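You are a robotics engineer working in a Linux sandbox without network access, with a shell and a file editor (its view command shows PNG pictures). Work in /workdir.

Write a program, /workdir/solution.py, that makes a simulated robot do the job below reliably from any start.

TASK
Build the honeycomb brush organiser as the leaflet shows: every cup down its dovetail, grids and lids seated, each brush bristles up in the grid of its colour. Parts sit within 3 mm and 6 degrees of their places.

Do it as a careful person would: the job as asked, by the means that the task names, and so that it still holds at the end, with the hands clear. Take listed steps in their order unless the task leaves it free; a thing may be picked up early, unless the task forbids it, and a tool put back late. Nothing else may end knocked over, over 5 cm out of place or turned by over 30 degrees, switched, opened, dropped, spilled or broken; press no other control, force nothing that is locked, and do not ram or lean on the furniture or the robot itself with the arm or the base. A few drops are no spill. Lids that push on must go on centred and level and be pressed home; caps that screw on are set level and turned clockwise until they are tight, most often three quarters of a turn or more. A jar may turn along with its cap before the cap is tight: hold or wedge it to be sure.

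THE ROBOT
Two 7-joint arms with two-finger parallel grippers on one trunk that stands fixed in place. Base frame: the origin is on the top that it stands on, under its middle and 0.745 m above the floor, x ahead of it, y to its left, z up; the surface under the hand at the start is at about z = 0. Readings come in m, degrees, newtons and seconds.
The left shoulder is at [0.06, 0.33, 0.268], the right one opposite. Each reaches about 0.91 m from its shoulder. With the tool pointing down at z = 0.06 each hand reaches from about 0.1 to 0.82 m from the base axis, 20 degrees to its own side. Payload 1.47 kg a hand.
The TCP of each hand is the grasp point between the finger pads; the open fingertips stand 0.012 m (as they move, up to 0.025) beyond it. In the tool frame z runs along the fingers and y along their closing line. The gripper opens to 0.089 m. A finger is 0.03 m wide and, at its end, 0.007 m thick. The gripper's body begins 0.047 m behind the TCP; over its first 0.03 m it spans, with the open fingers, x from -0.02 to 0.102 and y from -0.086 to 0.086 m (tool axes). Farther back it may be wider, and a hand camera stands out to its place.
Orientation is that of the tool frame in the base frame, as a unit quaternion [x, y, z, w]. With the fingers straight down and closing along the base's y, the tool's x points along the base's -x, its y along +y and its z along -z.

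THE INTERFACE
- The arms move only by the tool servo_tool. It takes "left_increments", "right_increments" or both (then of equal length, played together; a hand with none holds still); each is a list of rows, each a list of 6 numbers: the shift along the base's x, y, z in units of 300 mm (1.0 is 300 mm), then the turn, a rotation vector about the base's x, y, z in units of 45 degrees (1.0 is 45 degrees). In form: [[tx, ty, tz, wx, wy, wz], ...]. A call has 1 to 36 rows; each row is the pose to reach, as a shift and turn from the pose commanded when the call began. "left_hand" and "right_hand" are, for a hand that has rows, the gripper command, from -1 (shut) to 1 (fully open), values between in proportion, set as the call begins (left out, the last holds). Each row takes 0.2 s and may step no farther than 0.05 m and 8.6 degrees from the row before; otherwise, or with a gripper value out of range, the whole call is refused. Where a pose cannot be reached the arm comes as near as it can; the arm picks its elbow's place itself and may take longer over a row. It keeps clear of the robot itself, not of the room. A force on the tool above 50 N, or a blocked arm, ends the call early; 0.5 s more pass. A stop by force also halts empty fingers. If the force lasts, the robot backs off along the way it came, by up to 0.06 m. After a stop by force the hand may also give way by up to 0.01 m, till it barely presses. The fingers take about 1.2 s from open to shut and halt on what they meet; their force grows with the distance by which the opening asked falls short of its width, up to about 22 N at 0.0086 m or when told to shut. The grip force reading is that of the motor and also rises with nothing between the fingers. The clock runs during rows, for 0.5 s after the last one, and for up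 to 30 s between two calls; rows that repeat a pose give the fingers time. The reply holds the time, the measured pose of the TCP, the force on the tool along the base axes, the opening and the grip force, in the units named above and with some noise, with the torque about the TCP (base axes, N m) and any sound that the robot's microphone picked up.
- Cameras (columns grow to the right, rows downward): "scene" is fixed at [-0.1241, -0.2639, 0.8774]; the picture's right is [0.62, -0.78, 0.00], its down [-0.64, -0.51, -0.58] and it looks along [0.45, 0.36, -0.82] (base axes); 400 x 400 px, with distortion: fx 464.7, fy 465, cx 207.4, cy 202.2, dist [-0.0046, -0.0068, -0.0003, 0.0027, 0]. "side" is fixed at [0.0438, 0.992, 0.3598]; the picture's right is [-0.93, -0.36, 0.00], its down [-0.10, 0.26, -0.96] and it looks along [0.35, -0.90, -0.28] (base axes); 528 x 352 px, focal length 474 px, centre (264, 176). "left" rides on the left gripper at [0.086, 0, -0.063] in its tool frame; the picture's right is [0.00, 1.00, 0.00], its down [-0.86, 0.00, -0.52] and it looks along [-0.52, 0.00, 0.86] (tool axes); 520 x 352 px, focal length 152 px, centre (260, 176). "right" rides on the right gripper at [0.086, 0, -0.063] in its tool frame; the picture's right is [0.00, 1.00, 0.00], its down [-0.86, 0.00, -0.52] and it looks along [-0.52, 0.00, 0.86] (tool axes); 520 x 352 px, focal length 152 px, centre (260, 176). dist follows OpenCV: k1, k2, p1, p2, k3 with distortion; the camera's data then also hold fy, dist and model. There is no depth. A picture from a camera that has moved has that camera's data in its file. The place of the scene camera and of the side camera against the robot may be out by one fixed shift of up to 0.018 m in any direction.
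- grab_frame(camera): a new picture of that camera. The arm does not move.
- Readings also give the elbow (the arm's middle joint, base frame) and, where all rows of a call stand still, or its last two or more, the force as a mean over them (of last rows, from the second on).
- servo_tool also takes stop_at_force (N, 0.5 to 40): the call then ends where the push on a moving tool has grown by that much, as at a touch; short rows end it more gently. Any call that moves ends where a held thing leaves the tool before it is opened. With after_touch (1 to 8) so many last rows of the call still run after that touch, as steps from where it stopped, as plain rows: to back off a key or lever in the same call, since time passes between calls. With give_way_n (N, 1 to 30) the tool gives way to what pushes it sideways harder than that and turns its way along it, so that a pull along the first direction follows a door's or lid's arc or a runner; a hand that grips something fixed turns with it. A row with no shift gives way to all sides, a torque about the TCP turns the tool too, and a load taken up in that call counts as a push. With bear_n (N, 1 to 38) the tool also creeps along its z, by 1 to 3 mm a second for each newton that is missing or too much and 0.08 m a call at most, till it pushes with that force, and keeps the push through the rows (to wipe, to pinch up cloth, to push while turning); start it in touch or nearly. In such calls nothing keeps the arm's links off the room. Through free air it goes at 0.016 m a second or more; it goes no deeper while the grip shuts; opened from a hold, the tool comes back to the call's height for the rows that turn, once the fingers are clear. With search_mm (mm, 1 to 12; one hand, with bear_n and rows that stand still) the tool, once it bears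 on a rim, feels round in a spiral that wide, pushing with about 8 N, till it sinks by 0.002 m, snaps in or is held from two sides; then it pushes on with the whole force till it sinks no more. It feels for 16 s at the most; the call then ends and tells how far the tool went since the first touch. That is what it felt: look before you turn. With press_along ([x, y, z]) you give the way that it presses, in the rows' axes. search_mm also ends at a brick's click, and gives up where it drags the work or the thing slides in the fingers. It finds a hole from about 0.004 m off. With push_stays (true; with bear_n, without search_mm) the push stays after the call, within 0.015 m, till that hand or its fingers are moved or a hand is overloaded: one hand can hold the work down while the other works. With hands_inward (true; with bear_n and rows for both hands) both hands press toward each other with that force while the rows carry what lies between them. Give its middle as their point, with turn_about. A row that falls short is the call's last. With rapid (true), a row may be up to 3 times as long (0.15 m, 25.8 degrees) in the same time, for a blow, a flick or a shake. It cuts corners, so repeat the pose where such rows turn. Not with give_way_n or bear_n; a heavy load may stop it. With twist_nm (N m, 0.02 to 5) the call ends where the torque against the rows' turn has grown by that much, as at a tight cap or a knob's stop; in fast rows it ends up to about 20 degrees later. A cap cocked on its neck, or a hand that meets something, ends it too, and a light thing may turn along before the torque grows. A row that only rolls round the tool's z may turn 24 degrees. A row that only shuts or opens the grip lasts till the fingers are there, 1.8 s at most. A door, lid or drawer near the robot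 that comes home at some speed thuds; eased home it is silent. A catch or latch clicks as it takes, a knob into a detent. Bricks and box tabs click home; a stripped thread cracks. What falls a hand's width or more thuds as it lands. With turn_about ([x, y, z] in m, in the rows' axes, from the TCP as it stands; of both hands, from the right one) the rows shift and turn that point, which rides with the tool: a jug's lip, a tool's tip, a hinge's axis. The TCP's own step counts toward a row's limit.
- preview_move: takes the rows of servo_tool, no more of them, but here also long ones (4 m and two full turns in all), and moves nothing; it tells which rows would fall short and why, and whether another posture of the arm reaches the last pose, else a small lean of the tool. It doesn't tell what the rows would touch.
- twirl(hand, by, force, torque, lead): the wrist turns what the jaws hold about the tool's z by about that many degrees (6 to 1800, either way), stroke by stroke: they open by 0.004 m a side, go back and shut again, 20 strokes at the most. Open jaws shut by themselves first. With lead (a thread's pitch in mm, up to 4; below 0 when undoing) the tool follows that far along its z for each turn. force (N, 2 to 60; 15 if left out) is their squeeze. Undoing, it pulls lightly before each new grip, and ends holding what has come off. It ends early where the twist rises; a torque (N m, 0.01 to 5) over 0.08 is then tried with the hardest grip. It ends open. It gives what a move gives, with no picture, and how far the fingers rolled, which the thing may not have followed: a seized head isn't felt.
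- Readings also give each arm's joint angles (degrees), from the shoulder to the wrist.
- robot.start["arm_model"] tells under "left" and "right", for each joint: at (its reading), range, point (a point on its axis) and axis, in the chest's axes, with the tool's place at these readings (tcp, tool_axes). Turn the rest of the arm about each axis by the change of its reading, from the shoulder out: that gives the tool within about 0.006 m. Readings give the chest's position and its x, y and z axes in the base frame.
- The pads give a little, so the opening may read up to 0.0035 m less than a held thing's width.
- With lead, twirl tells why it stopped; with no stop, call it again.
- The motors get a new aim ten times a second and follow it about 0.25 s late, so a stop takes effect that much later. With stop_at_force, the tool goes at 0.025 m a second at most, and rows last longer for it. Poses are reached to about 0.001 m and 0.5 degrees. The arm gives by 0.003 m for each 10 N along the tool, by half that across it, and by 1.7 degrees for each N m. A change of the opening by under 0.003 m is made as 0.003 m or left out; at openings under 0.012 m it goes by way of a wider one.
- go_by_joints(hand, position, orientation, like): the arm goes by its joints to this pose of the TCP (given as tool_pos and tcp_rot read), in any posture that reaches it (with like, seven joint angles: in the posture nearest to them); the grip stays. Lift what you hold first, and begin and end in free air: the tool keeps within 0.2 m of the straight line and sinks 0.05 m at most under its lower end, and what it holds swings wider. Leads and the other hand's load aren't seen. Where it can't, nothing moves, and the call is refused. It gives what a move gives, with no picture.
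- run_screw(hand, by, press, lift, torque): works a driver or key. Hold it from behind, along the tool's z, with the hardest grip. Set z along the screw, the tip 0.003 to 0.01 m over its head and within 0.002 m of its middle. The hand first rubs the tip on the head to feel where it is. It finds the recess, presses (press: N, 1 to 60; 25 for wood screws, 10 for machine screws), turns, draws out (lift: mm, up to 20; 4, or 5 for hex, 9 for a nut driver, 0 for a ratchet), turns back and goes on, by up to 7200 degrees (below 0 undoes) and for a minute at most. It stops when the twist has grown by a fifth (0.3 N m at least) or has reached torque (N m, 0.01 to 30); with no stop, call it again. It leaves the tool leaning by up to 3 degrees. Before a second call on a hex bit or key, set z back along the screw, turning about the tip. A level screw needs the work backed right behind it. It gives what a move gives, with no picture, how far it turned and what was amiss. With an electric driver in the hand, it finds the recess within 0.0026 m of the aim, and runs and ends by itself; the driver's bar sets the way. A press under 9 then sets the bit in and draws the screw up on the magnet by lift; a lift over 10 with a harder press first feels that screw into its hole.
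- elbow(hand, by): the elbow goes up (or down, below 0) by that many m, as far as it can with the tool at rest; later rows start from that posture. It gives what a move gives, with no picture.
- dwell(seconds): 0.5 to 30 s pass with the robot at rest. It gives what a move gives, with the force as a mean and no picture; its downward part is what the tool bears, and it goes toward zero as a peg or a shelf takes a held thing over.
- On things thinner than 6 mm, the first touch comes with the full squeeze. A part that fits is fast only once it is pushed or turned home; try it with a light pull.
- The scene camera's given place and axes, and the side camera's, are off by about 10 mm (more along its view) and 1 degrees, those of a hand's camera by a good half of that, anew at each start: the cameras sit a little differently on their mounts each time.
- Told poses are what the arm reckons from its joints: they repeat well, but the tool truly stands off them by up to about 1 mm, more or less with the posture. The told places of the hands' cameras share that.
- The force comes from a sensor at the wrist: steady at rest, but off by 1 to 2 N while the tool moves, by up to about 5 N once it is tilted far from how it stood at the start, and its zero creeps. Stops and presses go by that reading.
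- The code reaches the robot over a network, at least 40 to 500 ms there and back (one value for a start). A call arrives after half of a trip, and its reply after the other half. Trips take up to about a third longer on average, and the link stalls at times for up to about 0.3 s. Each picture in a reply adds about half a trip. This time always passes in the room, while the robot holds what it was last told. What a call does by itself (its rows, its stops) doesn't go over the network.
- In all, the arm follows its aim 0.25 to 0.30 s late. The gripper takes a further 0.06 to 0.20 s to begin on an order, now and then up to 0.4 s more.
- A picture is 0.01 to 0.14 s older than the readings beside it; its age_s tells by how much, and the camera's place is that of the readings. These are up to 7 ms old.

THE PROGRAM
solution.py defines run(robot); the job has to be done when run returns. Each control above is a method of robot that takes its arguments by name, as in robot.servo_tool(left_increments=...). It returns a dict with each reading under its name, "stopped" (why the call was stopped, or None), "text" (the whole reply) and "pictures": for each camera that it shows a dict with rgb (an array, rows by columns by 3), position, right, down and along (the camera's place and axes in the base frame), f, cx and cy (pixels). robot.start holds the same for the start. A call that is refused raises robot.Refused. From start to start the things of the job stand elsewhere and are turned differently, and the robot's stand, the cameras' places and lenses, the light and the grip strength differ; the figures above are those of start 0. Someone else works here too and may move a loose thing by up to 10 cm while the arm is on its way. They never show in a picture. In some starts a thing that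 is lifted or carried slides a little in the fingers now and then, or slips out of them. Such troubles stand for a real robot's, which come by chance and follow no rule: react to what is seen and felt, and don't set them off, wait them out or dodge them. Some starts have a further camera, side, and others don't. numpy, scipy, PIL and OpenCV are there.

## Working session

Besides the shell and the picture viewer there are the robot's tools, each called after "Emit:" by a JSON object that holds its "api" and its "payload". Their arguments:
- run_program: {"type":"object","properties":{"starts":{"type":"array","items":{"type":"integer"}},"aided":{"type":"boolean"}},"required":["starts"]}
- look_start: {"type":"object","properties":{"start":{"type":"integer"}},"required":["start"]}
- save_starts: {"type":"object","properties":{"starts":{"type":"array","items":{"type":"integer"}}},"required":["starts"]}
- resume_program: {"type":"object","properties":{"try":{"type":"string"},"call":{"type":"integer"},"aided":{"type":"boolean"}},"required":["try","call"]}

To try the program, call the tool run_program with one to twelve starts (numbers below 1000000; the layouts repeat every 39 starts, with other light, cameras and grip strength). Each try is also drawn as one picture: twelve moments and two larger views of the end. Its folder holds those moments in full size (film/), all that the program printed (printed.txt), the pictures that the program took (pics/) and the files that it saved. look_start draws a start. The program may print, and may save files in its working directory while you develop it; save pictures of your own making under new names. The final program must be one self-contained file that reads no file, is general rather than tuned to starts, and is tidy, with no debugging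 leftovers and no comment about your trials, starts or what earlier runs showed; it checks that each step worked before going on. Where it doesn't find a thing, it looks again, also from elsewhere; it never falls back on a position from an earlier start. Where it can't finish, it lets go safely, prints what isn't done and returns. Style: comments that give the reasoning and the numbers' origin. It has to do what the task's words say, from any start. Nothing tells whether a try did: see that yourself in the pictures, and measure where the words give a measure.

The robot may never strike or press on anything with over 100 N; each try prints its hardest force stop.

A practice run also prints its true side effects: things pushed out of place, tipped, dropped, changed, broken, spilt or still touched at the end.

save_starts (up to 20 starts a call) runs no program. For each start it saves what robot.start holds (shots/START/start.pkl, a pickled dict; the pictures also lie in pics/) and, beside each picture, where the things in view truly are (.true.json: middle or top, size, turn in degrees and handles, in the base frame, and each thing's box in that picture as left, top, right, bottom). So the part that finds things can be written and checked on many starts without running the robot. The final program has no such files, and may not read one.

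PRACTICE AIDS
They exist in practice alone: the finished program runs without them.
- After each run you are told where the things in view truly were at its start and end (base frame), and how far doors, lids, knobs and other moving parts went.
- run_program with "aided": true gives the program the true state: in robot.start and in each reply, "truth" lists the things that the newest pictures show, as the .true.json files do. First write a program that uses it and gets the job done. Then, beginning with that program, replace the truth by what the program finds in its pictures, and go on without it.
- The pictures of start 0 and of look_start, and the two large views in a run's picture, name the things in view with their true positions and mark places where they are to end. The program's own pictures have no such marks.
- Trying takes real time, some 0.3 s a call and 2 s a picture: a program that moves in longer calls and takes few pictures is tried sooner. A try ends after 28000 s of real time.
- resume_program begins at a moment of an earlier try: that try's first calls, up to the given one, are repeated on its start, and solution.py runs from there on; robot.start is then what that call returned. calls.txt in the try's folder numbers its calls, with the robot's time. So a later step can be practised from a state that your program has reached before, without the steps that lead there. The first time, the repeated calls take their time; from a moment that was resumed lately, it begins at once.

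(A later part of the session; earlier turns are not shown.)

View /workdir/v/lay0.png

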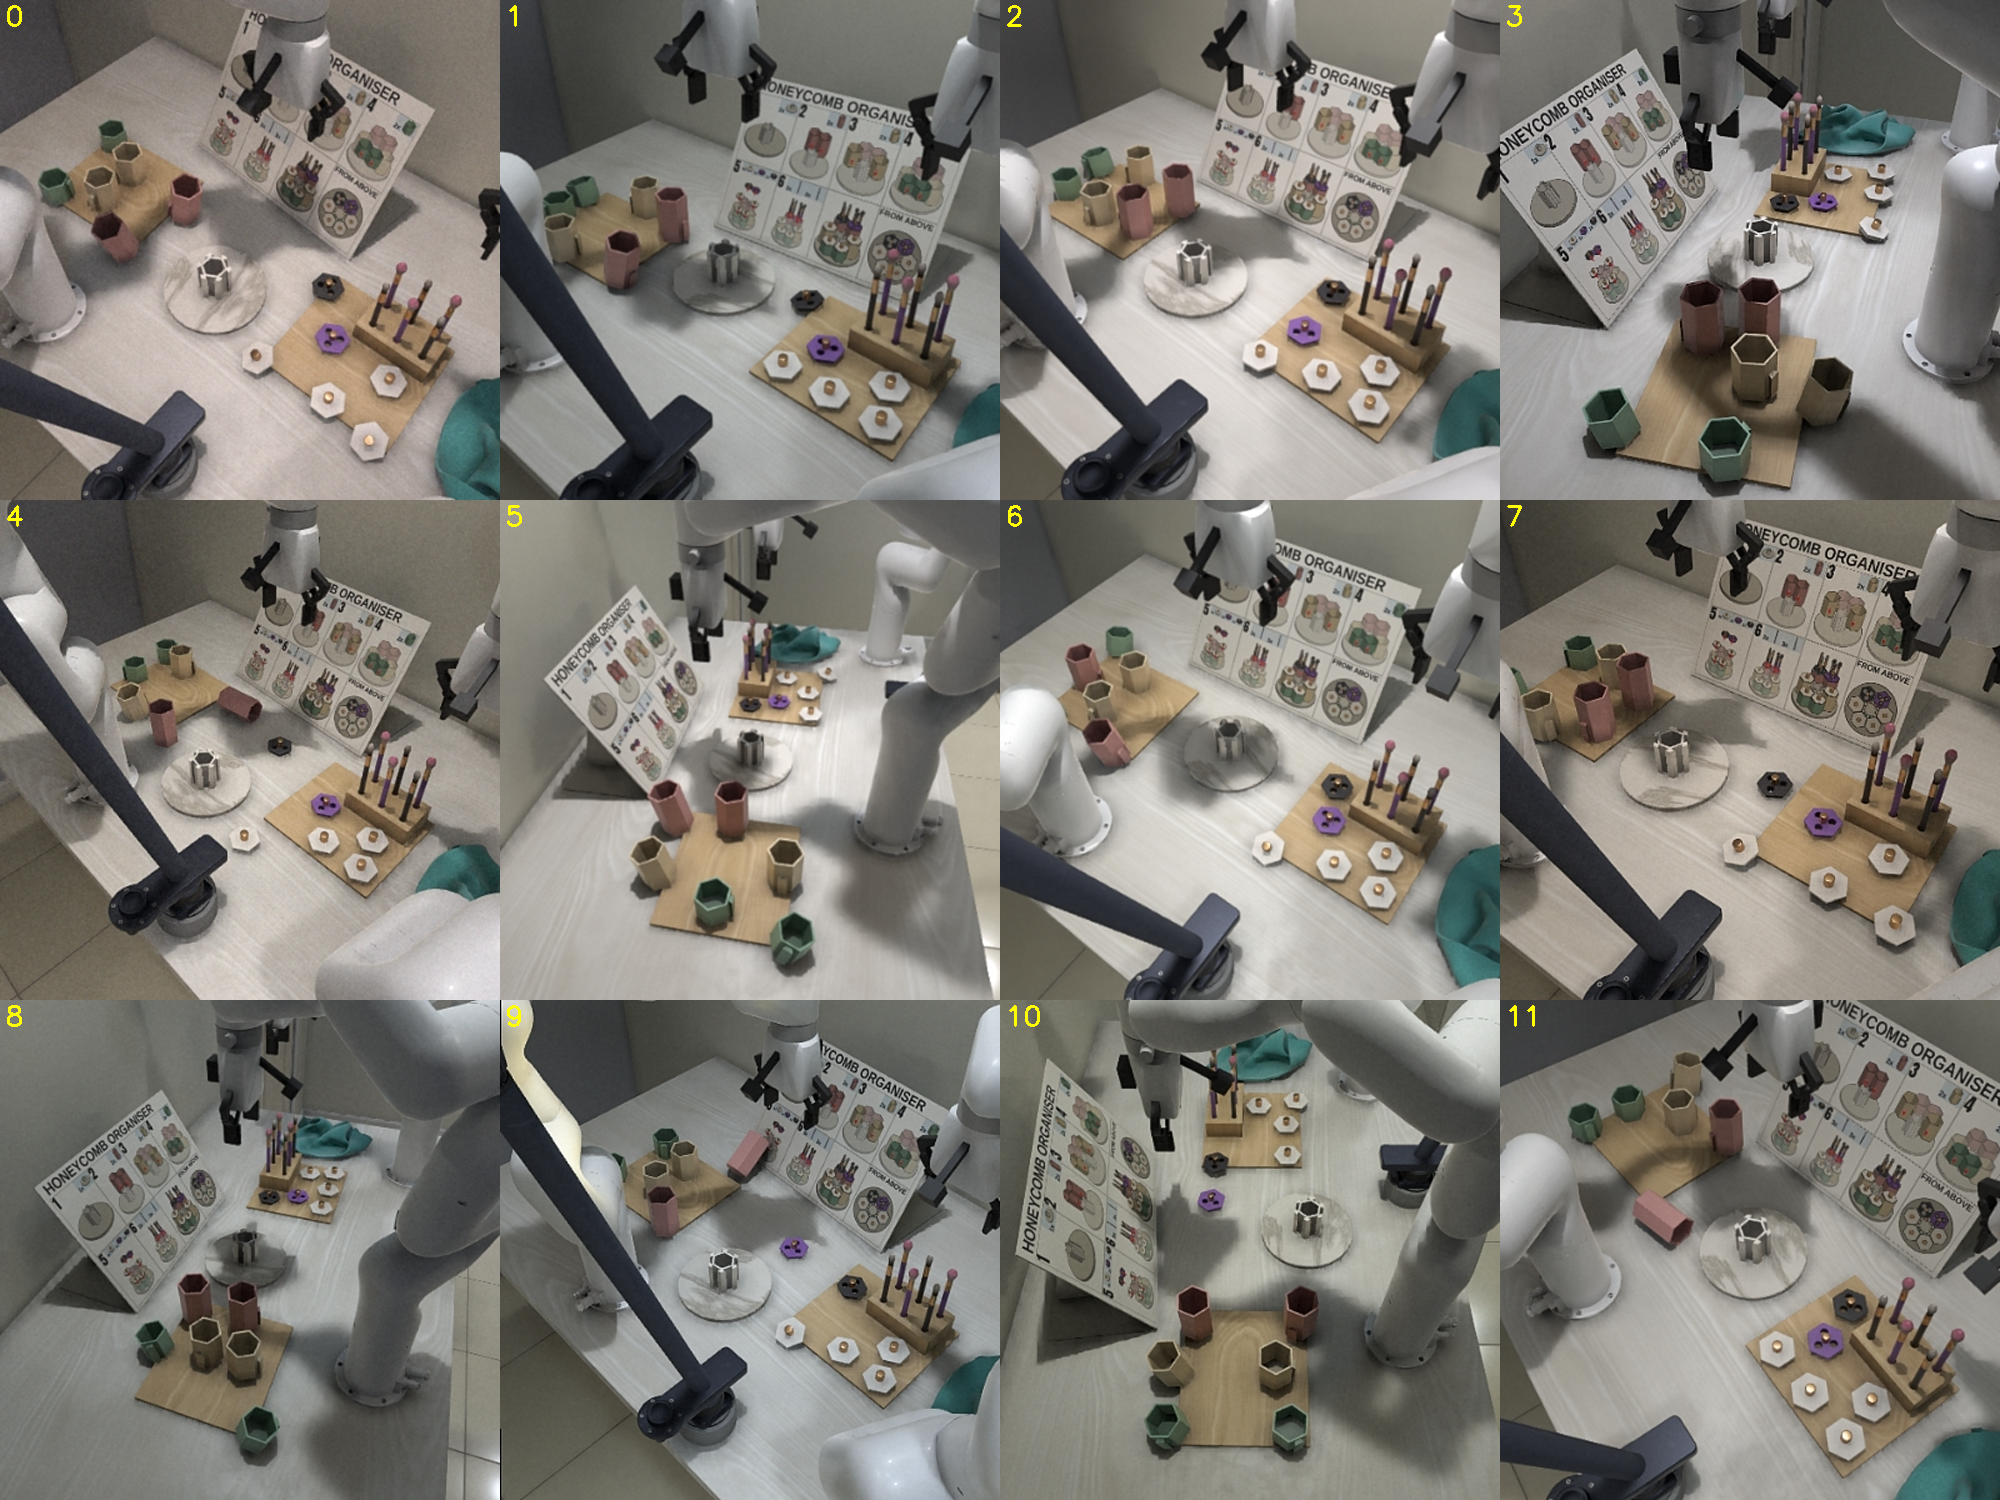

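View /workdir/v/lay1.png

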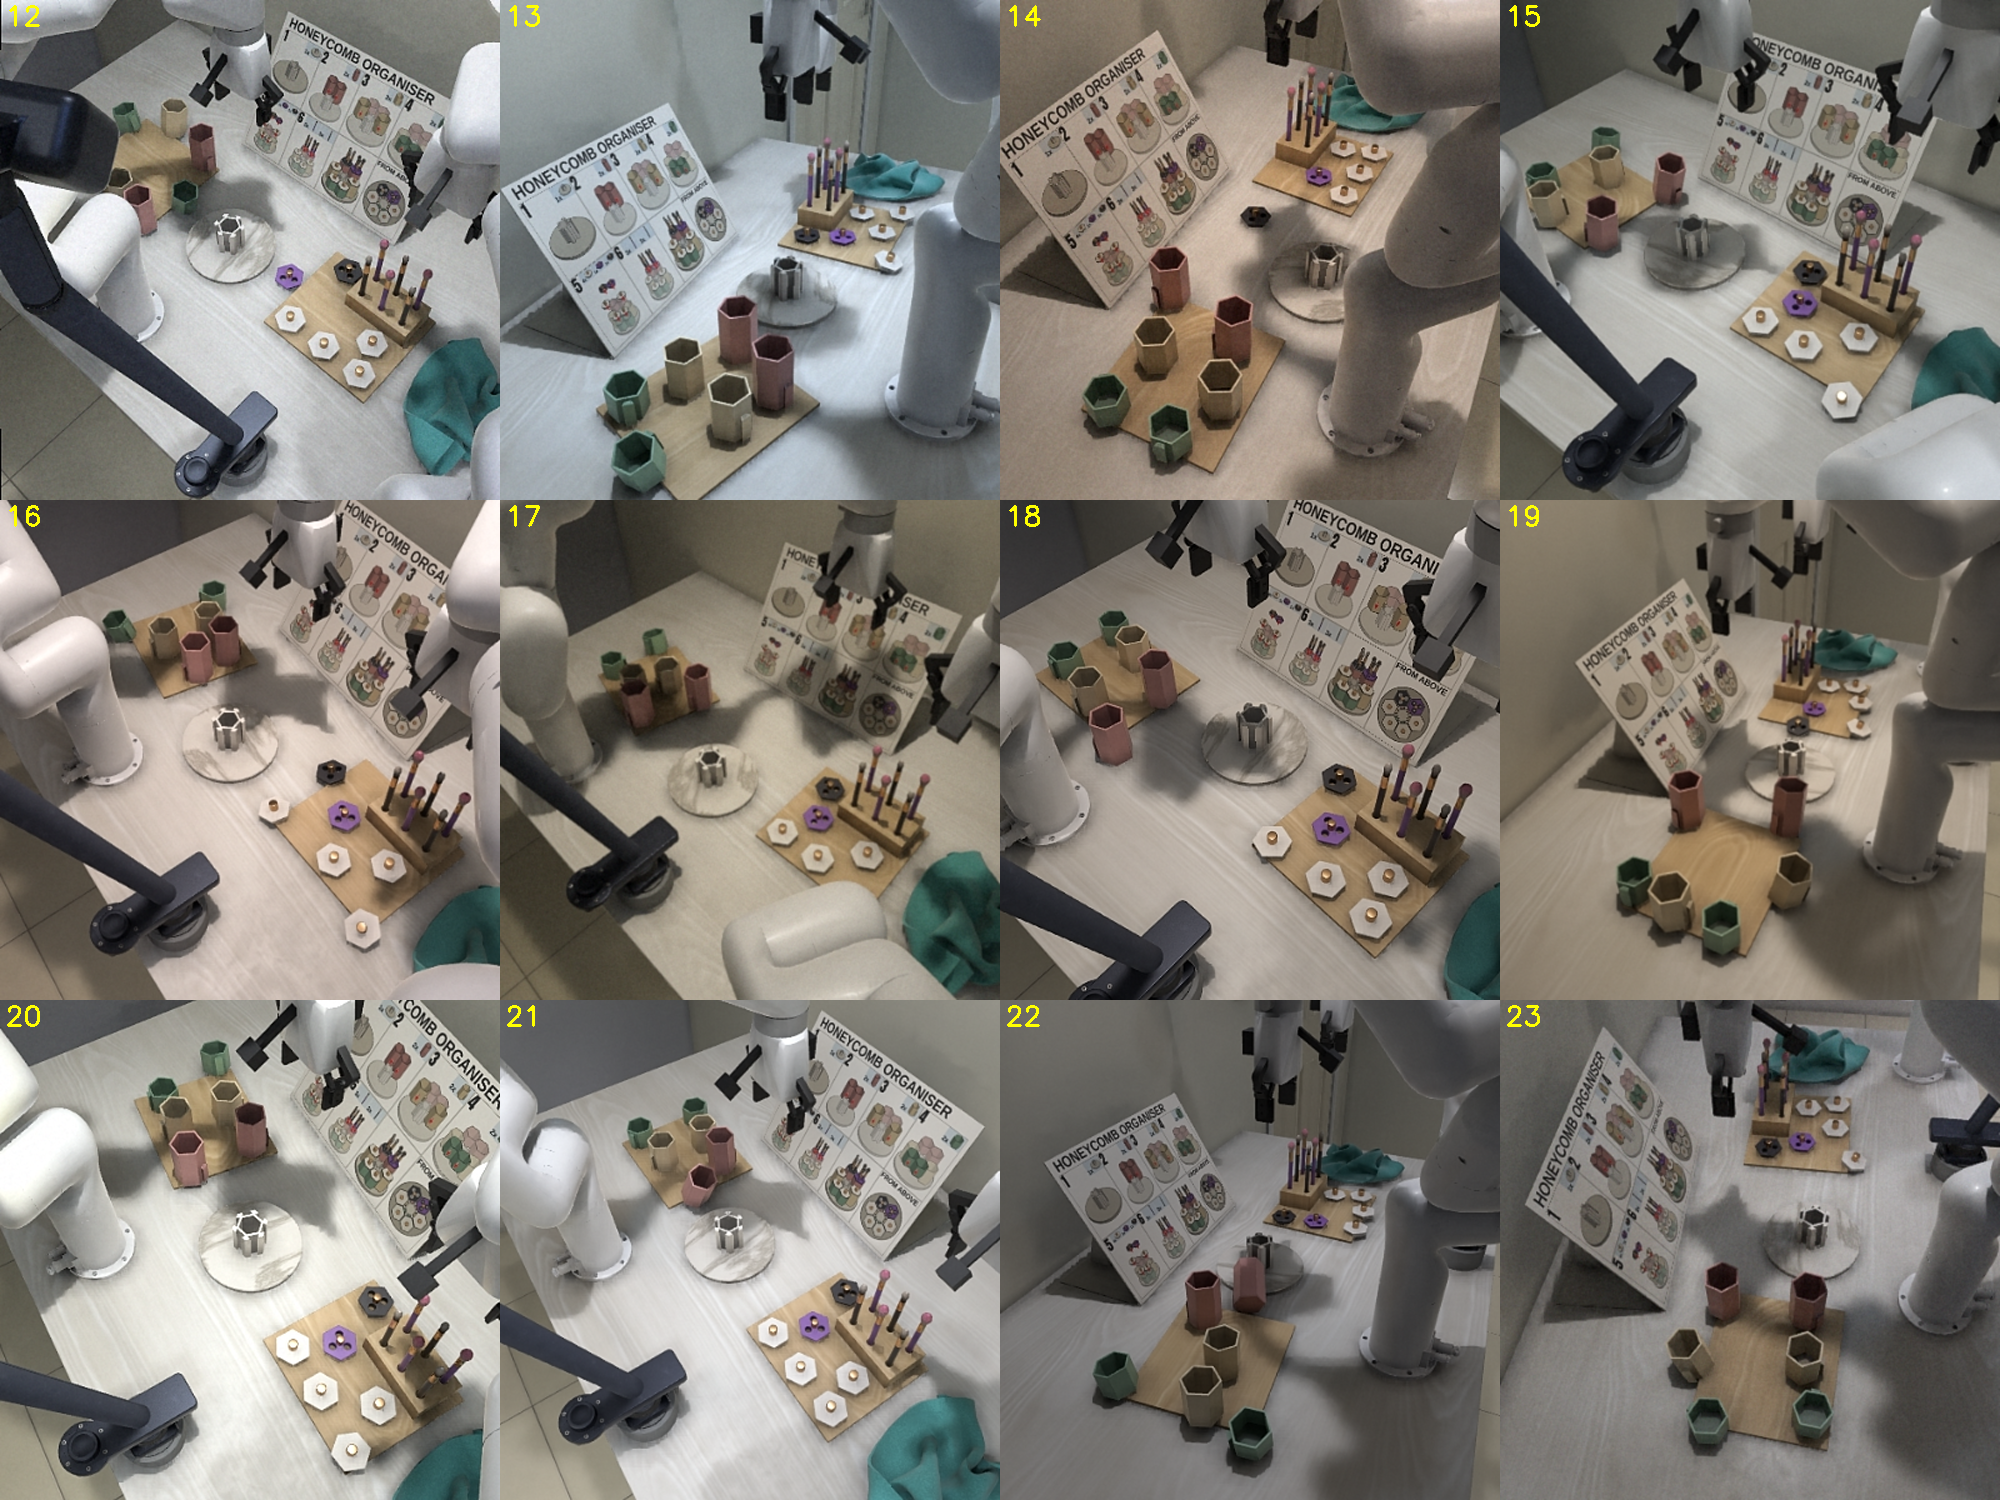

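View /workdir/v/lay2.png

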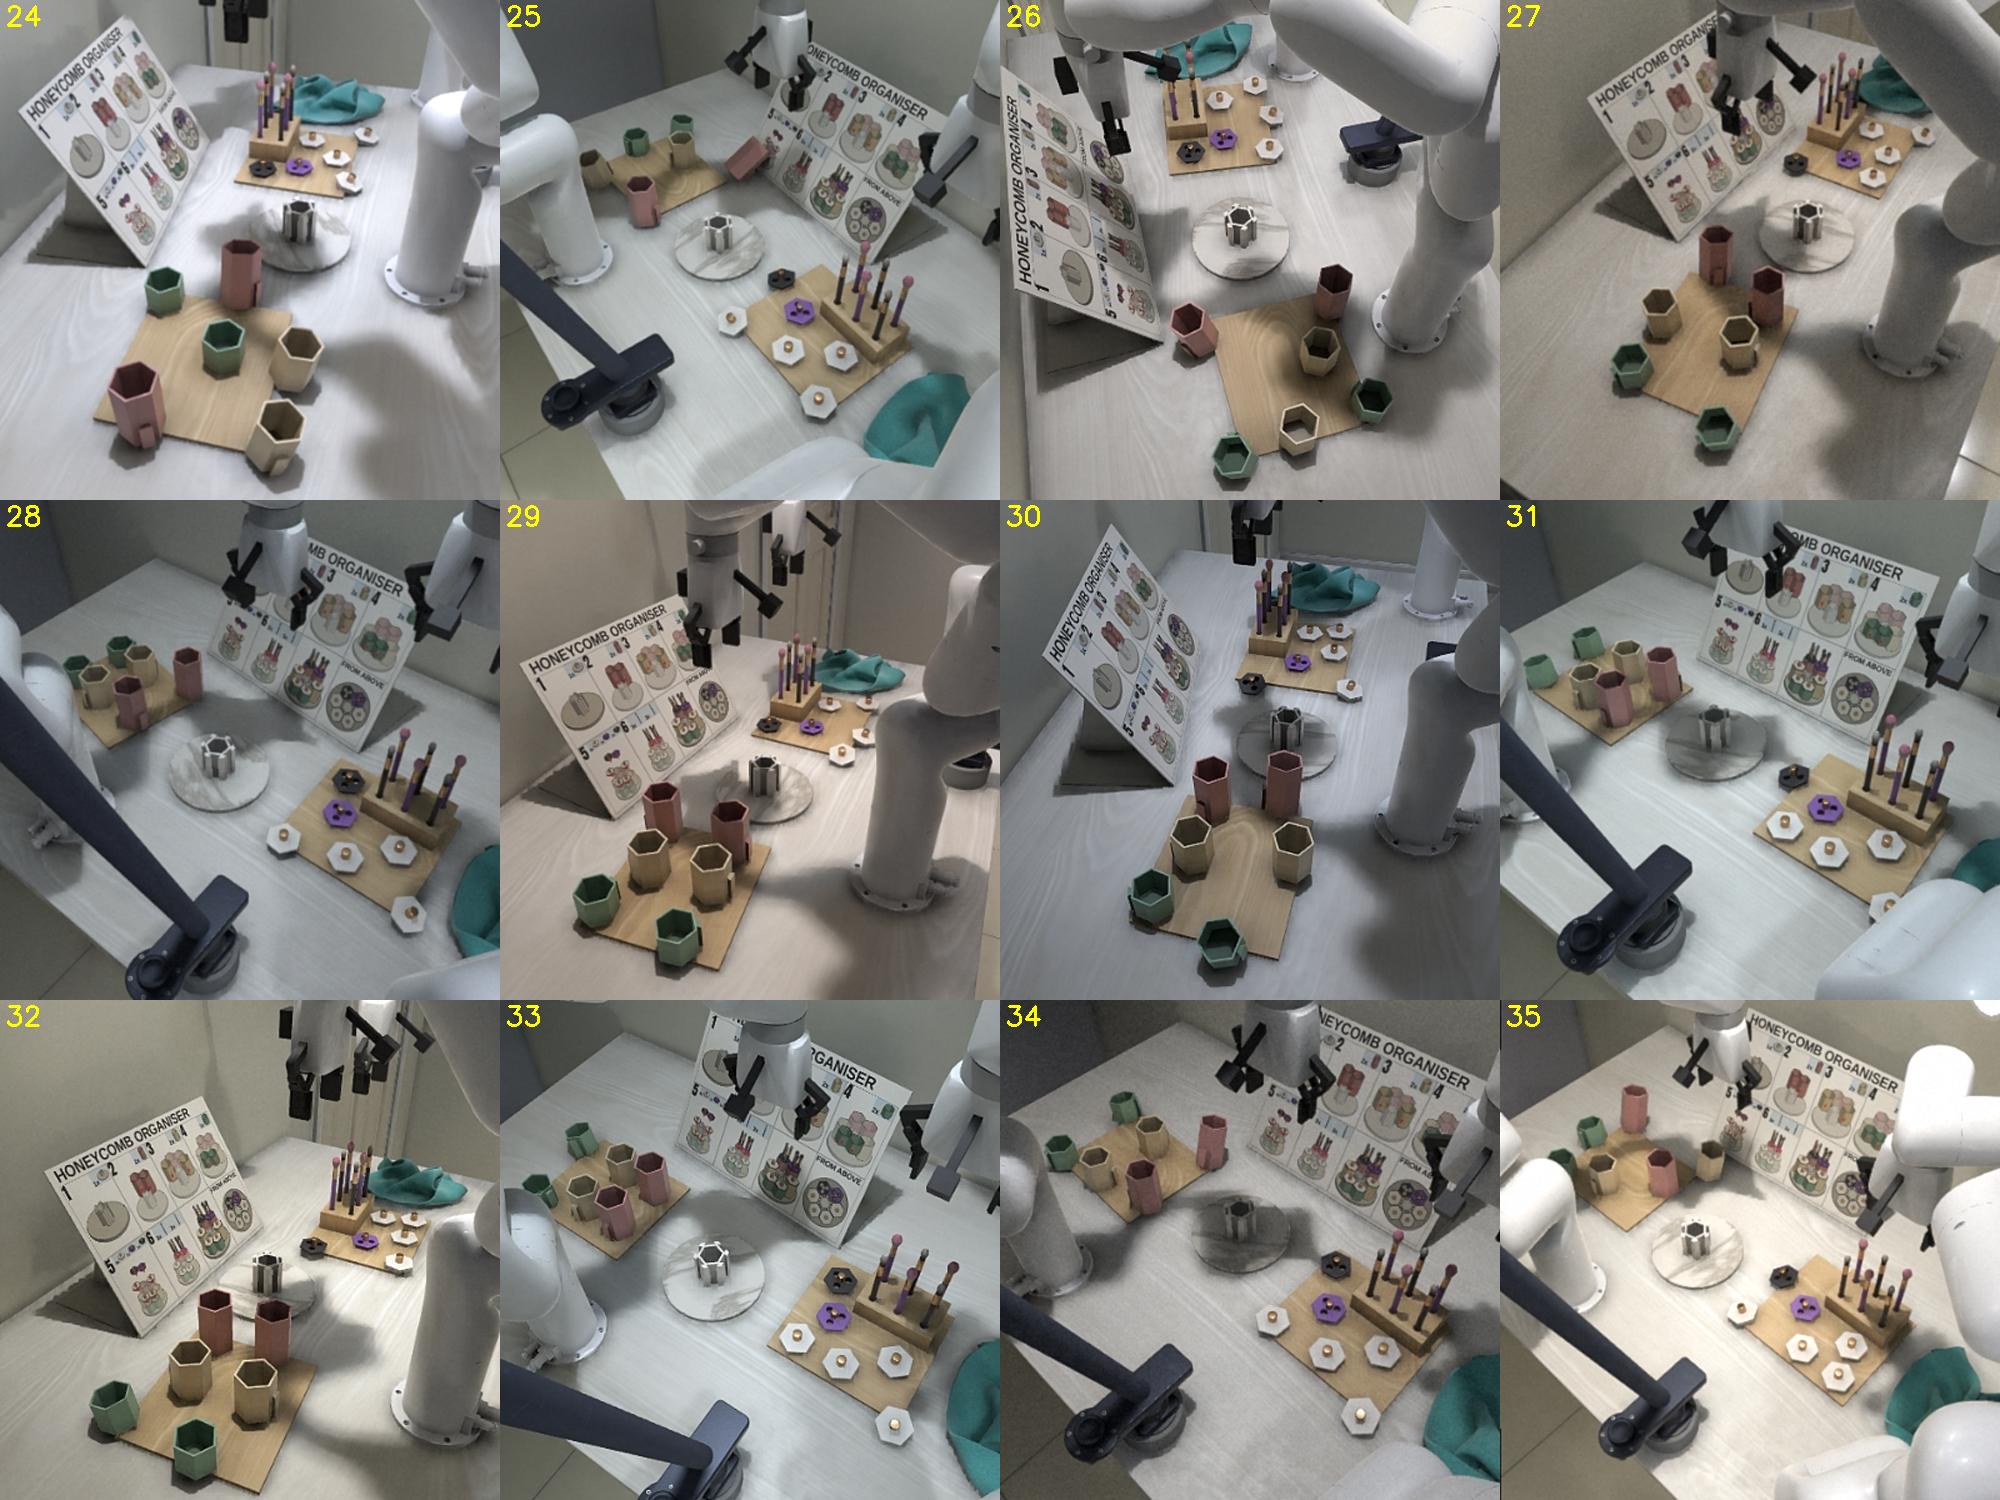

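```bash
cd /workdir; python3 - <<'E'
import json,glob
for s in range(39):
    T={}
    for f in glob.glob(f'shots/{s}/pics/*.true.json'):
        for t in json.load(open(f))['things']:
            T[(t['name'],tuple(t['centre']))]=t
    st=[t for t in T.values() if 'stand' in t['name']]
    print(s,len(T),[(t['centre'],t['yaw']) for t in st],[(t['name'].split()[0],t['centre'][:2],t['tilt']) for t in T.values() if t['tilt']>2])
    oth=[t for t in T.values() if not any(k in t['name'] for k in ('stand','cup','lid','grid','brush'))]
    if oth: print(oth)
E
```

```text
0 16 [([0.273, 0.141, 0.036], -90.0)] [('tall', [0.22, 0.326], 14), ('tall', [0.359, 0.294], 11), ('hexagon', [0.213, -0.001], 19)]
1 16 [([0.353, 0.209, 0.036], 3.0)] [('tall', [0.24, 0.337], 16), ('black', [0.393, 0.062], 12)]
2 16 [([0.28, 0.212, 0.036], 173.0)] []
3 16 [([0.373, 0.222, 0.036], 9.0)] [('hexagon', [0.205, 0.087], 17), ('medium', [0.2, 0.491], 11)]
4 16 [([0.201, 0.187, 0.036], 173.0)] [('tall', [0.409, 0.308], 90), ('medium', [0.228, 0.471], 12)]
5 16 [([0.346, 0.193, 0.036], 57.0)] [('tall', [0.455, 0.39], 12), ('medium', [0.449, 0.504], 13), ('low', [0.211, 0.59], 15)]
6 16 [([0.343, 0.207, 0.036], -26.0)] [('tall', [0.201, 0.379], 13), ('hexagon', [0.212, 0.029], 20), ('low', [0.203, 0.553], 14)]
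7 16 [([0.285, 0.237, 0.036], 7.0)] [('hexagon', [0.207, 0.05], 16), ('low', [0.251, 0.601], 14)]
8 16 [([0.367, 0.126, 0.036], 86.0)] [('low', [0.211, 0.5], 16)]
9 16 [([0.211, 0.188, 0.036], -170.0)] [('tall', [0.476, 0.406], 59), ('hexagon', [0.211, 0.016], 21)]
10 16 [([0.214, 0.106, 0.036], 168.0)] [('medium', [0.446, 0.401], 14)]
11 16 [([0.322, 0.224, 0.036], -18.0)] [('tall', [0.23, 0.359], 90), ('medium', [0.433, 0.625], 12)]
12 16 [([0.3, 0.3, 0.036], -90.0)] [('medium', [0.451, 0.62], 11), ('low', [0.312, 0.44], 13)]
13 16 [([0.344, 0.19, 0.036], 9.0)] [('hexagon', [0.208, 0.019], 16), ('low', [0.352, 0.599], 15)]
14 16 [([0.204, 0.12, 0.036], -74.0)] []
15 16 [([0.314, 0.197, 0.036], -177.0)] [('tall', [0.238, 0.345], 14), ('tall', [0.404, 0.332], 18)]
16 16 [([0.257, 0.224, 0.036], -11.0)] [('black', [0.359, 0.056], 13), ('hexagon', [0.232, 0.057], 13), ('low', [0.236, 0.6], 14)]
17 16 [([0.231, 0.08, 0.036], 117.0)] []
18 16 [([0.376, 0.187, 0.036], -85.0)] []
19 16 [([0.3, 0.2, 0.036], -90.0)] [('tall', [0.259, 0.34], 11), ('black', [0.331, 0.053], 15), ('medium', [0.205, 0.477], 12), ('hexagon', [0.203, 0.01], 13)]
20 16 [([0.286, 0.197, 0.036], 73.0)] []
21 16 [([0.286, 0.207, 0.036], -89.0)] [('tall', [0.294, 0.337], 24)]
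22 16 [([0.364, 0.211, 0.036], 90.0)] [('tall', [0.345, 0.308], 77), ('low', [0.208, 0.593], 14)]
23 16 [([0.278, 0.222, 0.036], -4.0)] [('hexagon', [0.206, 0.015], 15), ('medium', [0.447, 0.495], 12)]
24 16 [([0.274, 0.282, 0.036], 24.0)] [('tall', [0.326, 0.446], 14), ('medium', [0.219, 0.567], 10), ('hexagon', [0.212, 0.102], 18), ('medium', [0.216, 0.687], 13)]
25 16 [([0.3, 0.2, 0.036], -90.0)] [('black', [0.341, 0.056], 14), ('tall', [0.484, 0.354], 56), ('medium', [0.198, 0.534], 11), ('hexagon', [0.21, 0.03], 17)]
26 16 [([0.294, 0.098, 0.036], -118.0)] [('tall', [0.414, 0.281], 11), ('hexagon', [0.159, -0.176], 17)]
27 16 [([0.3, 0.2, 0.036], -90.0)] [('tall', [0.396, 0.358], 13), ('low', [0.235, 0.608], 13)]
28 16 [([0.273, 0.198, 0.036], 148.0)] []
29 16 [([0.324, 0.213, 0.036], 170.0)] [('hexagon', [0.225, 0.051], 17), ('hexagon', [0.202, -0.037], 13)]
30 16 [([0.292, 0.203, 0.036], -90.0)] [('tall', [0.273, 0.34], 12), ('black', [0.392, 0.061], 12), ('hexagon', [0.202, 0.034], 13), ('low', [0.291, 0.602], 16)]
31 16 [([0.333, 0.164, 0.036], -167.0)] [('black', [0.346, 0.006], 13), ('low', [0.258, 0.557], 15)]
32 16 [([0.403, 0.211, 0.036], 92.0)] []
33 16 [([0.278, 0.193, 0.036], 42.0)] []
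34 16 [([0.338, 0.148, 0.036], -156.0)] [('tall', [0.434, 0.324], 15)]
35 16 [([0.28, 0.22, 0.036], -107.0)] [('black', [0.344, 0.052], 15), ('tall', [0.438, 0.579], 16), ('hexagon', [0.234, 0.055], 14), ('medium', [0.45, 0.349], 11)]
36 16 [([0.264, 0.269, 0.036], 90.0)] [('black', [0.405, 0.149], 18)]
37 16 [([0.192, 0.108, 0.036], -137.0)] [('low', [0.22, 0.485], 12)]
38 16 [([0.312, 0.143, 0.036], 77.0)] [('medium', [0.226, 0.43], 13), ('low', [0.223, 0.52], 14)]
```

```bash
cd /workdir; cat > tools/base.py <<'E'
import numpy as np, pickle, time
from scipy.spatial.transform import Rotation as Rot
DOWN=np.diag([-1.,1,-1])
def Rz(a): return Rot.from_euler('z',a,degrees=True).as_matrix()
def Ry(a): return Rot.from_euler('y',a,degrees=True).as_matrix()
def Rx(a): return Rot.from_euler('x',a,degrees=True).as_matrix()
class B:
    def __init__(s,robot):
        s.r=robot; s.last=robot.start; s.n=0
        s.cmd={h:s.pose(h) for h in('left','right')}
    def pose(s,h): return np.array(s.last[h+'_tool_pos']),Rot.from_quat(s.last[h+'_tcp_rot']).as_matrix()
    def move(s,h,p,R,grip=None,step=0.04,ang=8,hold=0,**kw):
        p=np.array(p,float)
        while True:
            p0,R0=s.cmd[h]
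            d=p-p0; w=Rot.from_matrix(R@R0.T).as_rotvec(degrees=True)
            n=max(1,int(np.ceil(max(np.linalg.norm(d)/step,np.linalg.norm(w)/ang))))
            m=min(n,36-hold)
            rows=[list(d*k/n/0.3)+list(w*k/n/45) for k in range(1,m+1)]
            rows+=[rows[-1]]*hold
            a={h+'_increments':rows}
            if grip is not None: a[h+'_hand']=grip
            t=time.time()
            s.last=s.r.servo_tool(**a,**kw)
            s.cmd[h]=(p0+d*m/n,Rot.from_rotvec(w*m/n,degrees=True).as_matrix()@R0)
            q,Q=s.pose(h)
            print('move',h,np.round(p,4),'err',np.round((q-s.cmd[h][0])*1000,1),np.round(Rot.from_matrix(Q@s.cmd[h][1].T).as_rotvec(degrees=True),2),s.last['stopped'],'F',s.last[h+'_wrist_force'],'gap',s.last[h+'_finger_gap'],'t',s.last['time'],'real',round(time.time()-t,1),list(s.last['pictures']))
            if s.last['stopped']:
                s.cmd[h]=s.pose(h); break
            if m==n: break
        return s.last
    def shot(s,cam,name):
        t=time.time()
        r=s.r.grab_frame(camera=cam)
        d={k:v for k,v in r.items() if k!='pictures'}
        d['pic']=dict(r['pictures'][cam]); d['cam']=cam; d['state']={k:v for k,v in s.last.items() if k!='pictures'}
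        pickle.dump(d,open(f'{s.n:03d}_{name}.pkl','wb')); s.n+=1
        print('shot',name,round(time.time()-t,1),list(r))
        return d
    def look(s,h,eye,target,yaw=0,**kw):
        # camera at eye looking at target; yaw: heading of the hand
        a=np.array(target,float)-eye; a/=np.linalg.norm(a)
        r=Rz(yaw)@[0,1,0]; r=r-a*(a@r); r/=np.linalg.norm(r)
        d=np.cross(a,r)
        C=np.array([[0,1,0],[-0.855,0,-0.5187],[-0.5187,0,0.855]]).T
        R=np.array([r,d,a]).T@C.T
        R=Rot.from_matrix(R).as_matrix()
        return s.move(h,np.array(eye)-R@[0.086,0,-0.063],R,**kw)
E
cat tools/base.py > solution.py; cat >> solution.py <<'E'
def run(robot):
    b=B(robot)
    print(robot.start.get('truth'))
    b.look('left',[0.33,0.12,0.26],[0.55,0.12,0.12]); print(b.last['text']); b.shot('left','leaf')
    b.look('left',[0.36,0.03,0.17],[0.52,0.03,0.07]); b.shot('left','leafR')
    b.look('left',[0.36,0.19,0.17],[0.52,0.19,0.07]); b.shot('left','leafL')
    b.move('left',[0.36,0.141,0.2],DOWN)
    b.move('left',[0.36,0.141,0.11],DOWN); b.shot('left','hub0')
    b.move('left',[0.33,0.141,0.09],DOWN); b.shot('left','hub1')
    b.look('left',[0.273,0.141,0.16],[0.273,0.141,0.0]); b.shot('left','hub2')
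    b.look('left',[0.273,0.141,0.125],[0.273,0.141,0.0]); b.shot('left','hub3')
    b.move('left',[0.33,0.141,0.2],DOWN)
    b.move('left',[0.33,0.434,0.2],DOWN); b.shot('left','cups')
    b.move('left',[0.282,0.434,0.12],DOWN); b.shot('left','cups1')
    b.move('left',[0.282,0.434,0.12],Rz(-60)@DOWN); b.shot('left','cups2')
    b.move('left',[0.282,0.434,0.25],DOWN)
    b.move('right',[0.317,-0.075,0.25],DOWN); b.shot('right','grid')
    b.move('right',[0.30,-0.075,0.13],DOWN); b.shot('right','grid1')
    b.move('right',[0.28,-0.06,0.06],DOWN); b.shot('right','grid2')
    b.move('right',[0.30,-0.075,0.25],DOWN)
    b.shot('scene','scene')
E
```

```text
(no output)
```

Emit:
{"api": "run_program", "payload": {"starts": [0], "aided": true}}

```text
start 0: the program ran to its end; ended at 28 s after 31 calls; force stops 0; side effects: none; picture: runs/003_start0/film.png
truly, at the start (base frame, m): honeycomb stand middle [0.273, 0.141, 0.036], turned -90.0 degrees; tall hexagon cup middle [0.22, 0.326, 0.051], turned -122.0 degrees; black brush grid middle [0.395, -0.012, 0.022], turned -156.0 degrees; black eye brush middle [0.365, -0.116, 0.088], turned -90.0 degrees; black eye brush middle [0.408, -0.161, 0.088], turned -90.0 degrees; black eye brush middle [0.365, -0.206, 0.088], turned -90.0 degrees; tall hexagon cup middle [0.359, 0.294, 0.05], turned -36.0 degrees; purple brush grid middle [0.317, -0.075, 0.022], turned -90.0 degrees; purple cheek brush middle [0.408, -0.116, 0.088], turned -90.0 degrees; purple cheek brush middle [0.365, -0.161, 0.088], turned -90.0 degrees; purple cheek brush middle [0.408, -0.206, 0.088], turned -90.0 degrees; medium hexagon cup middle [0.282, 0.434, 0.043], turned 4.0 degrees; hexagon lid middle [0.213, -0.001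, 0.02], turned 67.0 degrees; medium hexagon cup middle [0.362, 0.446, 0.043], turned -88.0 degrees; hexagon lid middle [0.226, -0.13, 0.022], turned 59.0 degrees; low hexagon cup middle [0.239, 0.515, 0.032], turned 121.0 degrees
truly, at the end (base frame, m): honeycomb stand middle [0.273, 0.141, 0.036], turned -90.0 degrees; tall hexagon cup middle [0.22, 0.326, 0.051], turned -122.0 degrees; black brush grid middle [0.395, -0.012, 0.022], turned -156.0 degrees; black eye brush middle [0.365, -0.116, 0.088], turned -90.0 degrees; black eye brush middle [0.408, -0.161, 0.088], turned -90.0 degrees; black eye brush middle [0.365, -0.206, 0.088], turned -90.0 degrees; tall hexagon cup middle [0.359, 0.294, 0.05], turned -36.0 degrees; purple brush grid middle [0.284, -0.04, 0.022], turned -79.0 degrees; purple cheek brush middle [0.408, -0.116, 0.088], turned -90.0 degrees; purple cheek brush middle [0.365, -0.161, 0.088], turned -90.0 degrees; purple cheek brush middle [0.408, -0.206, 0.088], turned -90.0 degrees; medium hexagon cup middle [0.282, 0.434, 0.043], turned 4.0 degrees; hexagon lid middle [0.213, -0.001, 0.02], turned 67.0 degrees; medium hexagon cup middle [0.362, 0.446, 0.043], turned -88.0 degrees; hexagon lid middle [0.226, -0.13, 0.022], turned 59.0 degrees; low hexagon cup middle [0.239, 0.515, 0.032], turned 121.0 degrees
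', 'truth', 'pictures']
move left [0.36  0.141 0.2  ] err [-0.5  0.2 -0.2] [-0.34 -0.11 -0.34] None F [-0.2, -0.1, 0.0] gap 0.0887 t 6.3 real 1.9 []
move left [0.36  0.141 0.11 ] err [ 0.1  0.3 -0.2] [-0.23  0.11 -0.23] None F [-0.4, -0.1, 0.2] gap 0.0887 t 7.5 real 1.9 []
shot hub0 0.5 ['stopped', 'text', 'taken', 'truth', 'pictures']
move left [0.33  0.141 0.09 ] err [-0.5 -0.2  0. ] [-0.11  0.11  0.11] None F [-0.3, 0.0, -0.1] gap 0.0887 t 8.4 real 1.1 []
shot hub1 0.5 ['stopped', 'text', 'taken', 'truth', 'pictures']
move left [0.3139 0.141  0.0615] err [ 0.3 -0.4  0.2] [-0.14  0.08 -0.08] None F [-0.3, 0.0, 0.3] gap 0.0887 t 10.0 real 1.8 []
shot hub2 0.6 ['stopped', 'text', 'taken', 'truth', 'pictures']
move left [0.3139 0.141  0.0265] err [-1.4  0.2  3.6] [-0.03  0.19 -0.11] None F [-6.0, 2.7, 16.1] gap 0.0893 t 10.9 real 1.3 []
shot hub3 0.6 ['stopped', 'text', 'taken', 'truth', 'pictures']
move left [0.33  0.141 0.2  ] err [-0.2  0.7  0.6] [ 0.   -0.23  0.11] None F [-0.2, -0.5, 0.0] gap 0.0887 t 12.6 real 2.3 []
move left [0.33  0.434 0.2  ] err [ 0.6 -0.9  0.3] [0.11 0.   0.11] None F [0.0, 0.2, 0.1] gap 0.0887 t 15.6 real 4.1 []
shot cups 0.5 ['stopped', 'text', 'taken', 'truth', 'pictures']
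move left [0.282 0.434 0.12 ] err [-0.2  0.5  0.1] [0.11 0.   0.11] None F [-0.4, -0.2, 0.2] gap 0.0887 t 17.8 real 2.5 []
shot cups1 1.0 ['stopped', 'text', 'taken', 'truth', 'pictures']
move left [0.282 0.434 0.12 ] err [ 1.5 -0.7  1.1] [-0.14  0.22 26.54] None F [0.1, -0.3, 0.1] gap 0.0887 t 19.6 real 2.0 []
shot cups2 0.6 ['stopped', 'text', 'taken', 'truth', 'pictures']
move left [0.282 0.434 0.25 ] err [ 1.3 -1.1  0.8] [-0.23  0.23 26.71] None F [0.1, -0.1, 0.2] gap 0.0887 t 21.9 real 2.5 []
move right [ 0.317 -0.075  0.25 ] err [-0.8 -0.3 -0.1] [-0.23  0.    0.  ] None F [0.1, 0.1, -0.4] gap 0.0887 t 23.9 real 2.2 []
shot grid 0.8 ['stopped', 'text', 'taken', 'truth', 'pictures']
move right [ 0.3   -0.075  0.13 ] err [-0.3 -0.4  0. ] [-0.11  0.    0.  ] None F [0.0, 0.1, -0.2] gap 0.0887 t 25.4 real 1.9 []
shot grid1 0.6 ['stopped', 'text', 'taken', 'truth', 'pictures']
move right [ 0.28 -0.06  0.06] err [ 0.  -0.2 -0.2] [-0.23  0.    0.  ] None F [-0.1, 0.1, -0.5] gap 0.0887 t 26.5 real 2.4 []
shot grid2 0.5 ['stopped', 'text', 'taken', 'truth', 'pictures']
move right [ 0.3   -0.075  0.25 ] err [-0.7 -0.7 -0.3] [ 0.11 -0.11 -0.  ] None F [-0.1, 0.2, -0.2] gap 0.0887 t 28.2 real 2.1 []
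shot scene 0.5 ['stopped', 'text', 'taken', 'truth', 'pictures']
```

```bash
cd /workdir; ls runs/003_start0 runs/003_start0/pics; head -c 2500 runs/003_start0/printed.txt | tail -c 200; grep -v truth runs/003_start0/printed.txt | head -30 | cut -c1-300; cat runs/003_start0/calls.txt | head -5; cat > tools/vp.py <<'E'
import sys,cv2,pickle,numpy as np
# vp.py out scale rot file[:x0,y0,x1,y1] ...
out,s,rot=sys.argv[1],float(sys.argv[2]),int(sys.argv[3])
ims=[]
for a in sys.argv[4:]:
    f,*c=a.split(':')
    im=pickle.load(open(f,'rb'))['pic']['rgb'][...,::-1] if f.endswith('pkl') else cv2.imread(f)
    if c:
        x0,y0,x1,y1=map(int,c[0].split(',')); im=im[y0:y1,x0:x1]
    if rot: im=im[::-1,::-1]
    ims.append(cv2.resize(np.ascontiguousarray(im),None,fx=s,fy=s,interpolation=cv2.INTER_CUBIC))
H=max(i.shape[0] for i in ims);W=max(i.shape[1] for i in ims)
ims=[cv2.copyMakeBorder(i,0,H-i.shape[0],0,W-i.shape[1],0) for i in ims]
nc=max(1,min(len(ims),2000//W))
while len(ims)%nc: ims.append(ims[0]*0)
cv2.imwrite(out,np.vstack([np.hstack(ims[k:k+nc]) for k in range(0,len(ims),nc)]))
E
R=runs/003_start0; python3 tools/vp.py v/a.png 3 1 $R/000_leaf.pkl:80,40,440,320; python3 tools/vp.py v/b.png 2.6 1 $R/001_leafR.pkl:80,60,440,320 $R/002_leafL.pkl:80,60,440,320
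```

```text
runs/003_start0:
000_leaf.pkl
001_leafR.pkl
002_leafL.pkl
003_hub0.pkl
004_hub1.pkl
005_hub2.pkl
006_hub3.pkl
007_cups.pkl
008_cups1.pkl
009_cups2.pkl
010_grid.pkl
011_grid1.pkl
012_grid2.pkl
013_scene.pkl
calls.txt
film
film.png
pics
printed.txt
solution.py

runs/003_start0/pics:
000_left.json
000_left.png
000_right.json
000_right.png
000_scene.json
000_scene.png
000_side.json
000_side.png
002_left.json
002_left.png
004_left.json
004_left.png
006_left.json
006_left.png
010_left.json
010_left.png
012_left.json
012_left.png
014_left.json
014_left.png
016_left.json
016_left.png
020_left.json
020_left.png
023_left.json
023_left.png
025_left.json
025_left.png
029_right.json
029_right.png
031_right.json
031_right.png
033_right.json
033_right.png
035_scene.json
035_scene.png
[0.057, 0.059, 0.048], 'yaw': 121.0, 'tilt': 0, 'foot_top_z': [0.008, 0.056]}]
move left [0.435  0.12   0.2416] err [-0.4 -0.2  0.2] [ 0.16 -0.06 -0.2 ] None F [-0.3, -0.5, 0.0] gap 0.0887 t 1.4 real [{'name': 'honeycomb stand', 'centre': [0.273, 0.141, 0.036], 'size': [0.18, 0.18, 0.072], 'yaw': -90.0, 'tilt': 0, 'foot_top_z': [0.0, 0.072]}, {'name': 'tall hexagon cup', 'centre': [0.22, 0.326, 0.051], 'size': [0.057, 0.059, 0.092], 'yaw': -122.0, 'tilt': 14, 'foot_top_z': [-0.003, 0.106]}, {'na
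move left [0.435  0.12   0.2416] err [-0.4 -0.2  0.2] [ 0.16 -0.06 -0.2 ] None F [-0.3, -0.5, 0.0] gap 0.0887 t 1.4 real 1.9 []
time: 1.4
left_tool_pos: [0.4346, 0.1198, 0.2418]
left_tcp_rot: [0.002, 0.974, 0.001, 0.228]
left_wrist_force: [-0.3, -0.5, 0.0]
left_wrist_torque: [0.08, -0.03, 0.01]
left_finger_gap: 0.0887
left_gripper_force: 0.0
left_joint angles: [48.0, -22.6, -12.9, 143.9, -31.5, 40.3, -123.9]
left_elbow: [0.0251, 0.3871, 0.558]
right_tool_pos: [0.3825, -0.2605, 0.3204]
right_tcp_rot: [0.0, 1.0, 0.0, 0.0]
right_wrist_force: [0.1, 0.1, 0.0]
right_wrist_torque: [-0.01, 0.02, 0.0]
right_finger_gap: 0.0887
right_gripper_force: 0.0
right_joint angles: [72.8, -44.1, -41.7, 127.3, -27.6, 88.8, -139.1]
right_elbow: [0.0412, -0.508, 0.506]
left joints allow a turn about the tool's z of: [60.0, -360.0]
chest position: [-0.0001, 0.0, 0.2679]
chest axes: [[1.0, 0.0, 0.0], [0.0, 1.0, 0.0], [0.0, 0.0, 1.0]]
move left [0.4652 0.03   0.1525] err [-0.2 -0.3 -0.2] [-0.14  0.15  0.08] None F [0.0, 0.1, 0.1] gap 0.0887 t 3.3 real 2.2 []
move left [0.4652 0.19   0.1525] err [-0.6  0.3 -0.5] [-0.33  0.15 -0.08] None F [-0.1, 0.1, 0.2] gap 0.0887 t 4.8 real 1.9 []
move left [0.36  0.141 0.2  ] err [-0.5  0.2 -0.2] [-0.34 -0.11 -0.34] None F [-0.2, -0.1, 0.0] gap 0.0887 t 6.3 real 1.9 []
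move left [0.36  0.141 0.11 ] err [ 0.1  0.3 -0.2] [-0.23  0.11 -0.23] None F [-0.4, -0.1, 0.2] gap 0.0887 t 7.5 real 1.9 []
move left [0.33  0.141 0.09 ] err [-0.5 -0.2  0. ] [-0.11  0.11  0.11] None F [-0.3, 0.0, -0.1] gap 0.0887 t 8.4 real 1.1 []
move left [0.3139 0.141  0.0615] err [ 0.3 -0.4  0.2] [-0.14  0.08 -0.08] None F [-0.3, 0.0, 0.3] gap 0.0887 t 10.0 real 1.8 []
move left [0.3139 0.141  0.0265] err [-1.4  0.2  3.6] [-0.03  0.19 -0.11] None F [-6.0, 2.7, 16.1] gap 0.0893 t 10.9 real 1.3 []
move left [0.33  0.141 0.2  ] err [-0.2  0.7  0.6] [ 0.   -0.23  0.11] None F [-0.2, -0.5, 0.0] gap 0.0887 t 12.6 real 2.3 []
1 1.4 s servo_tool
2 1.5 s grab_frame
3 3.3 s servo_tool
4 3.3 s grab_frame
5 4.8 s servo_tool
```

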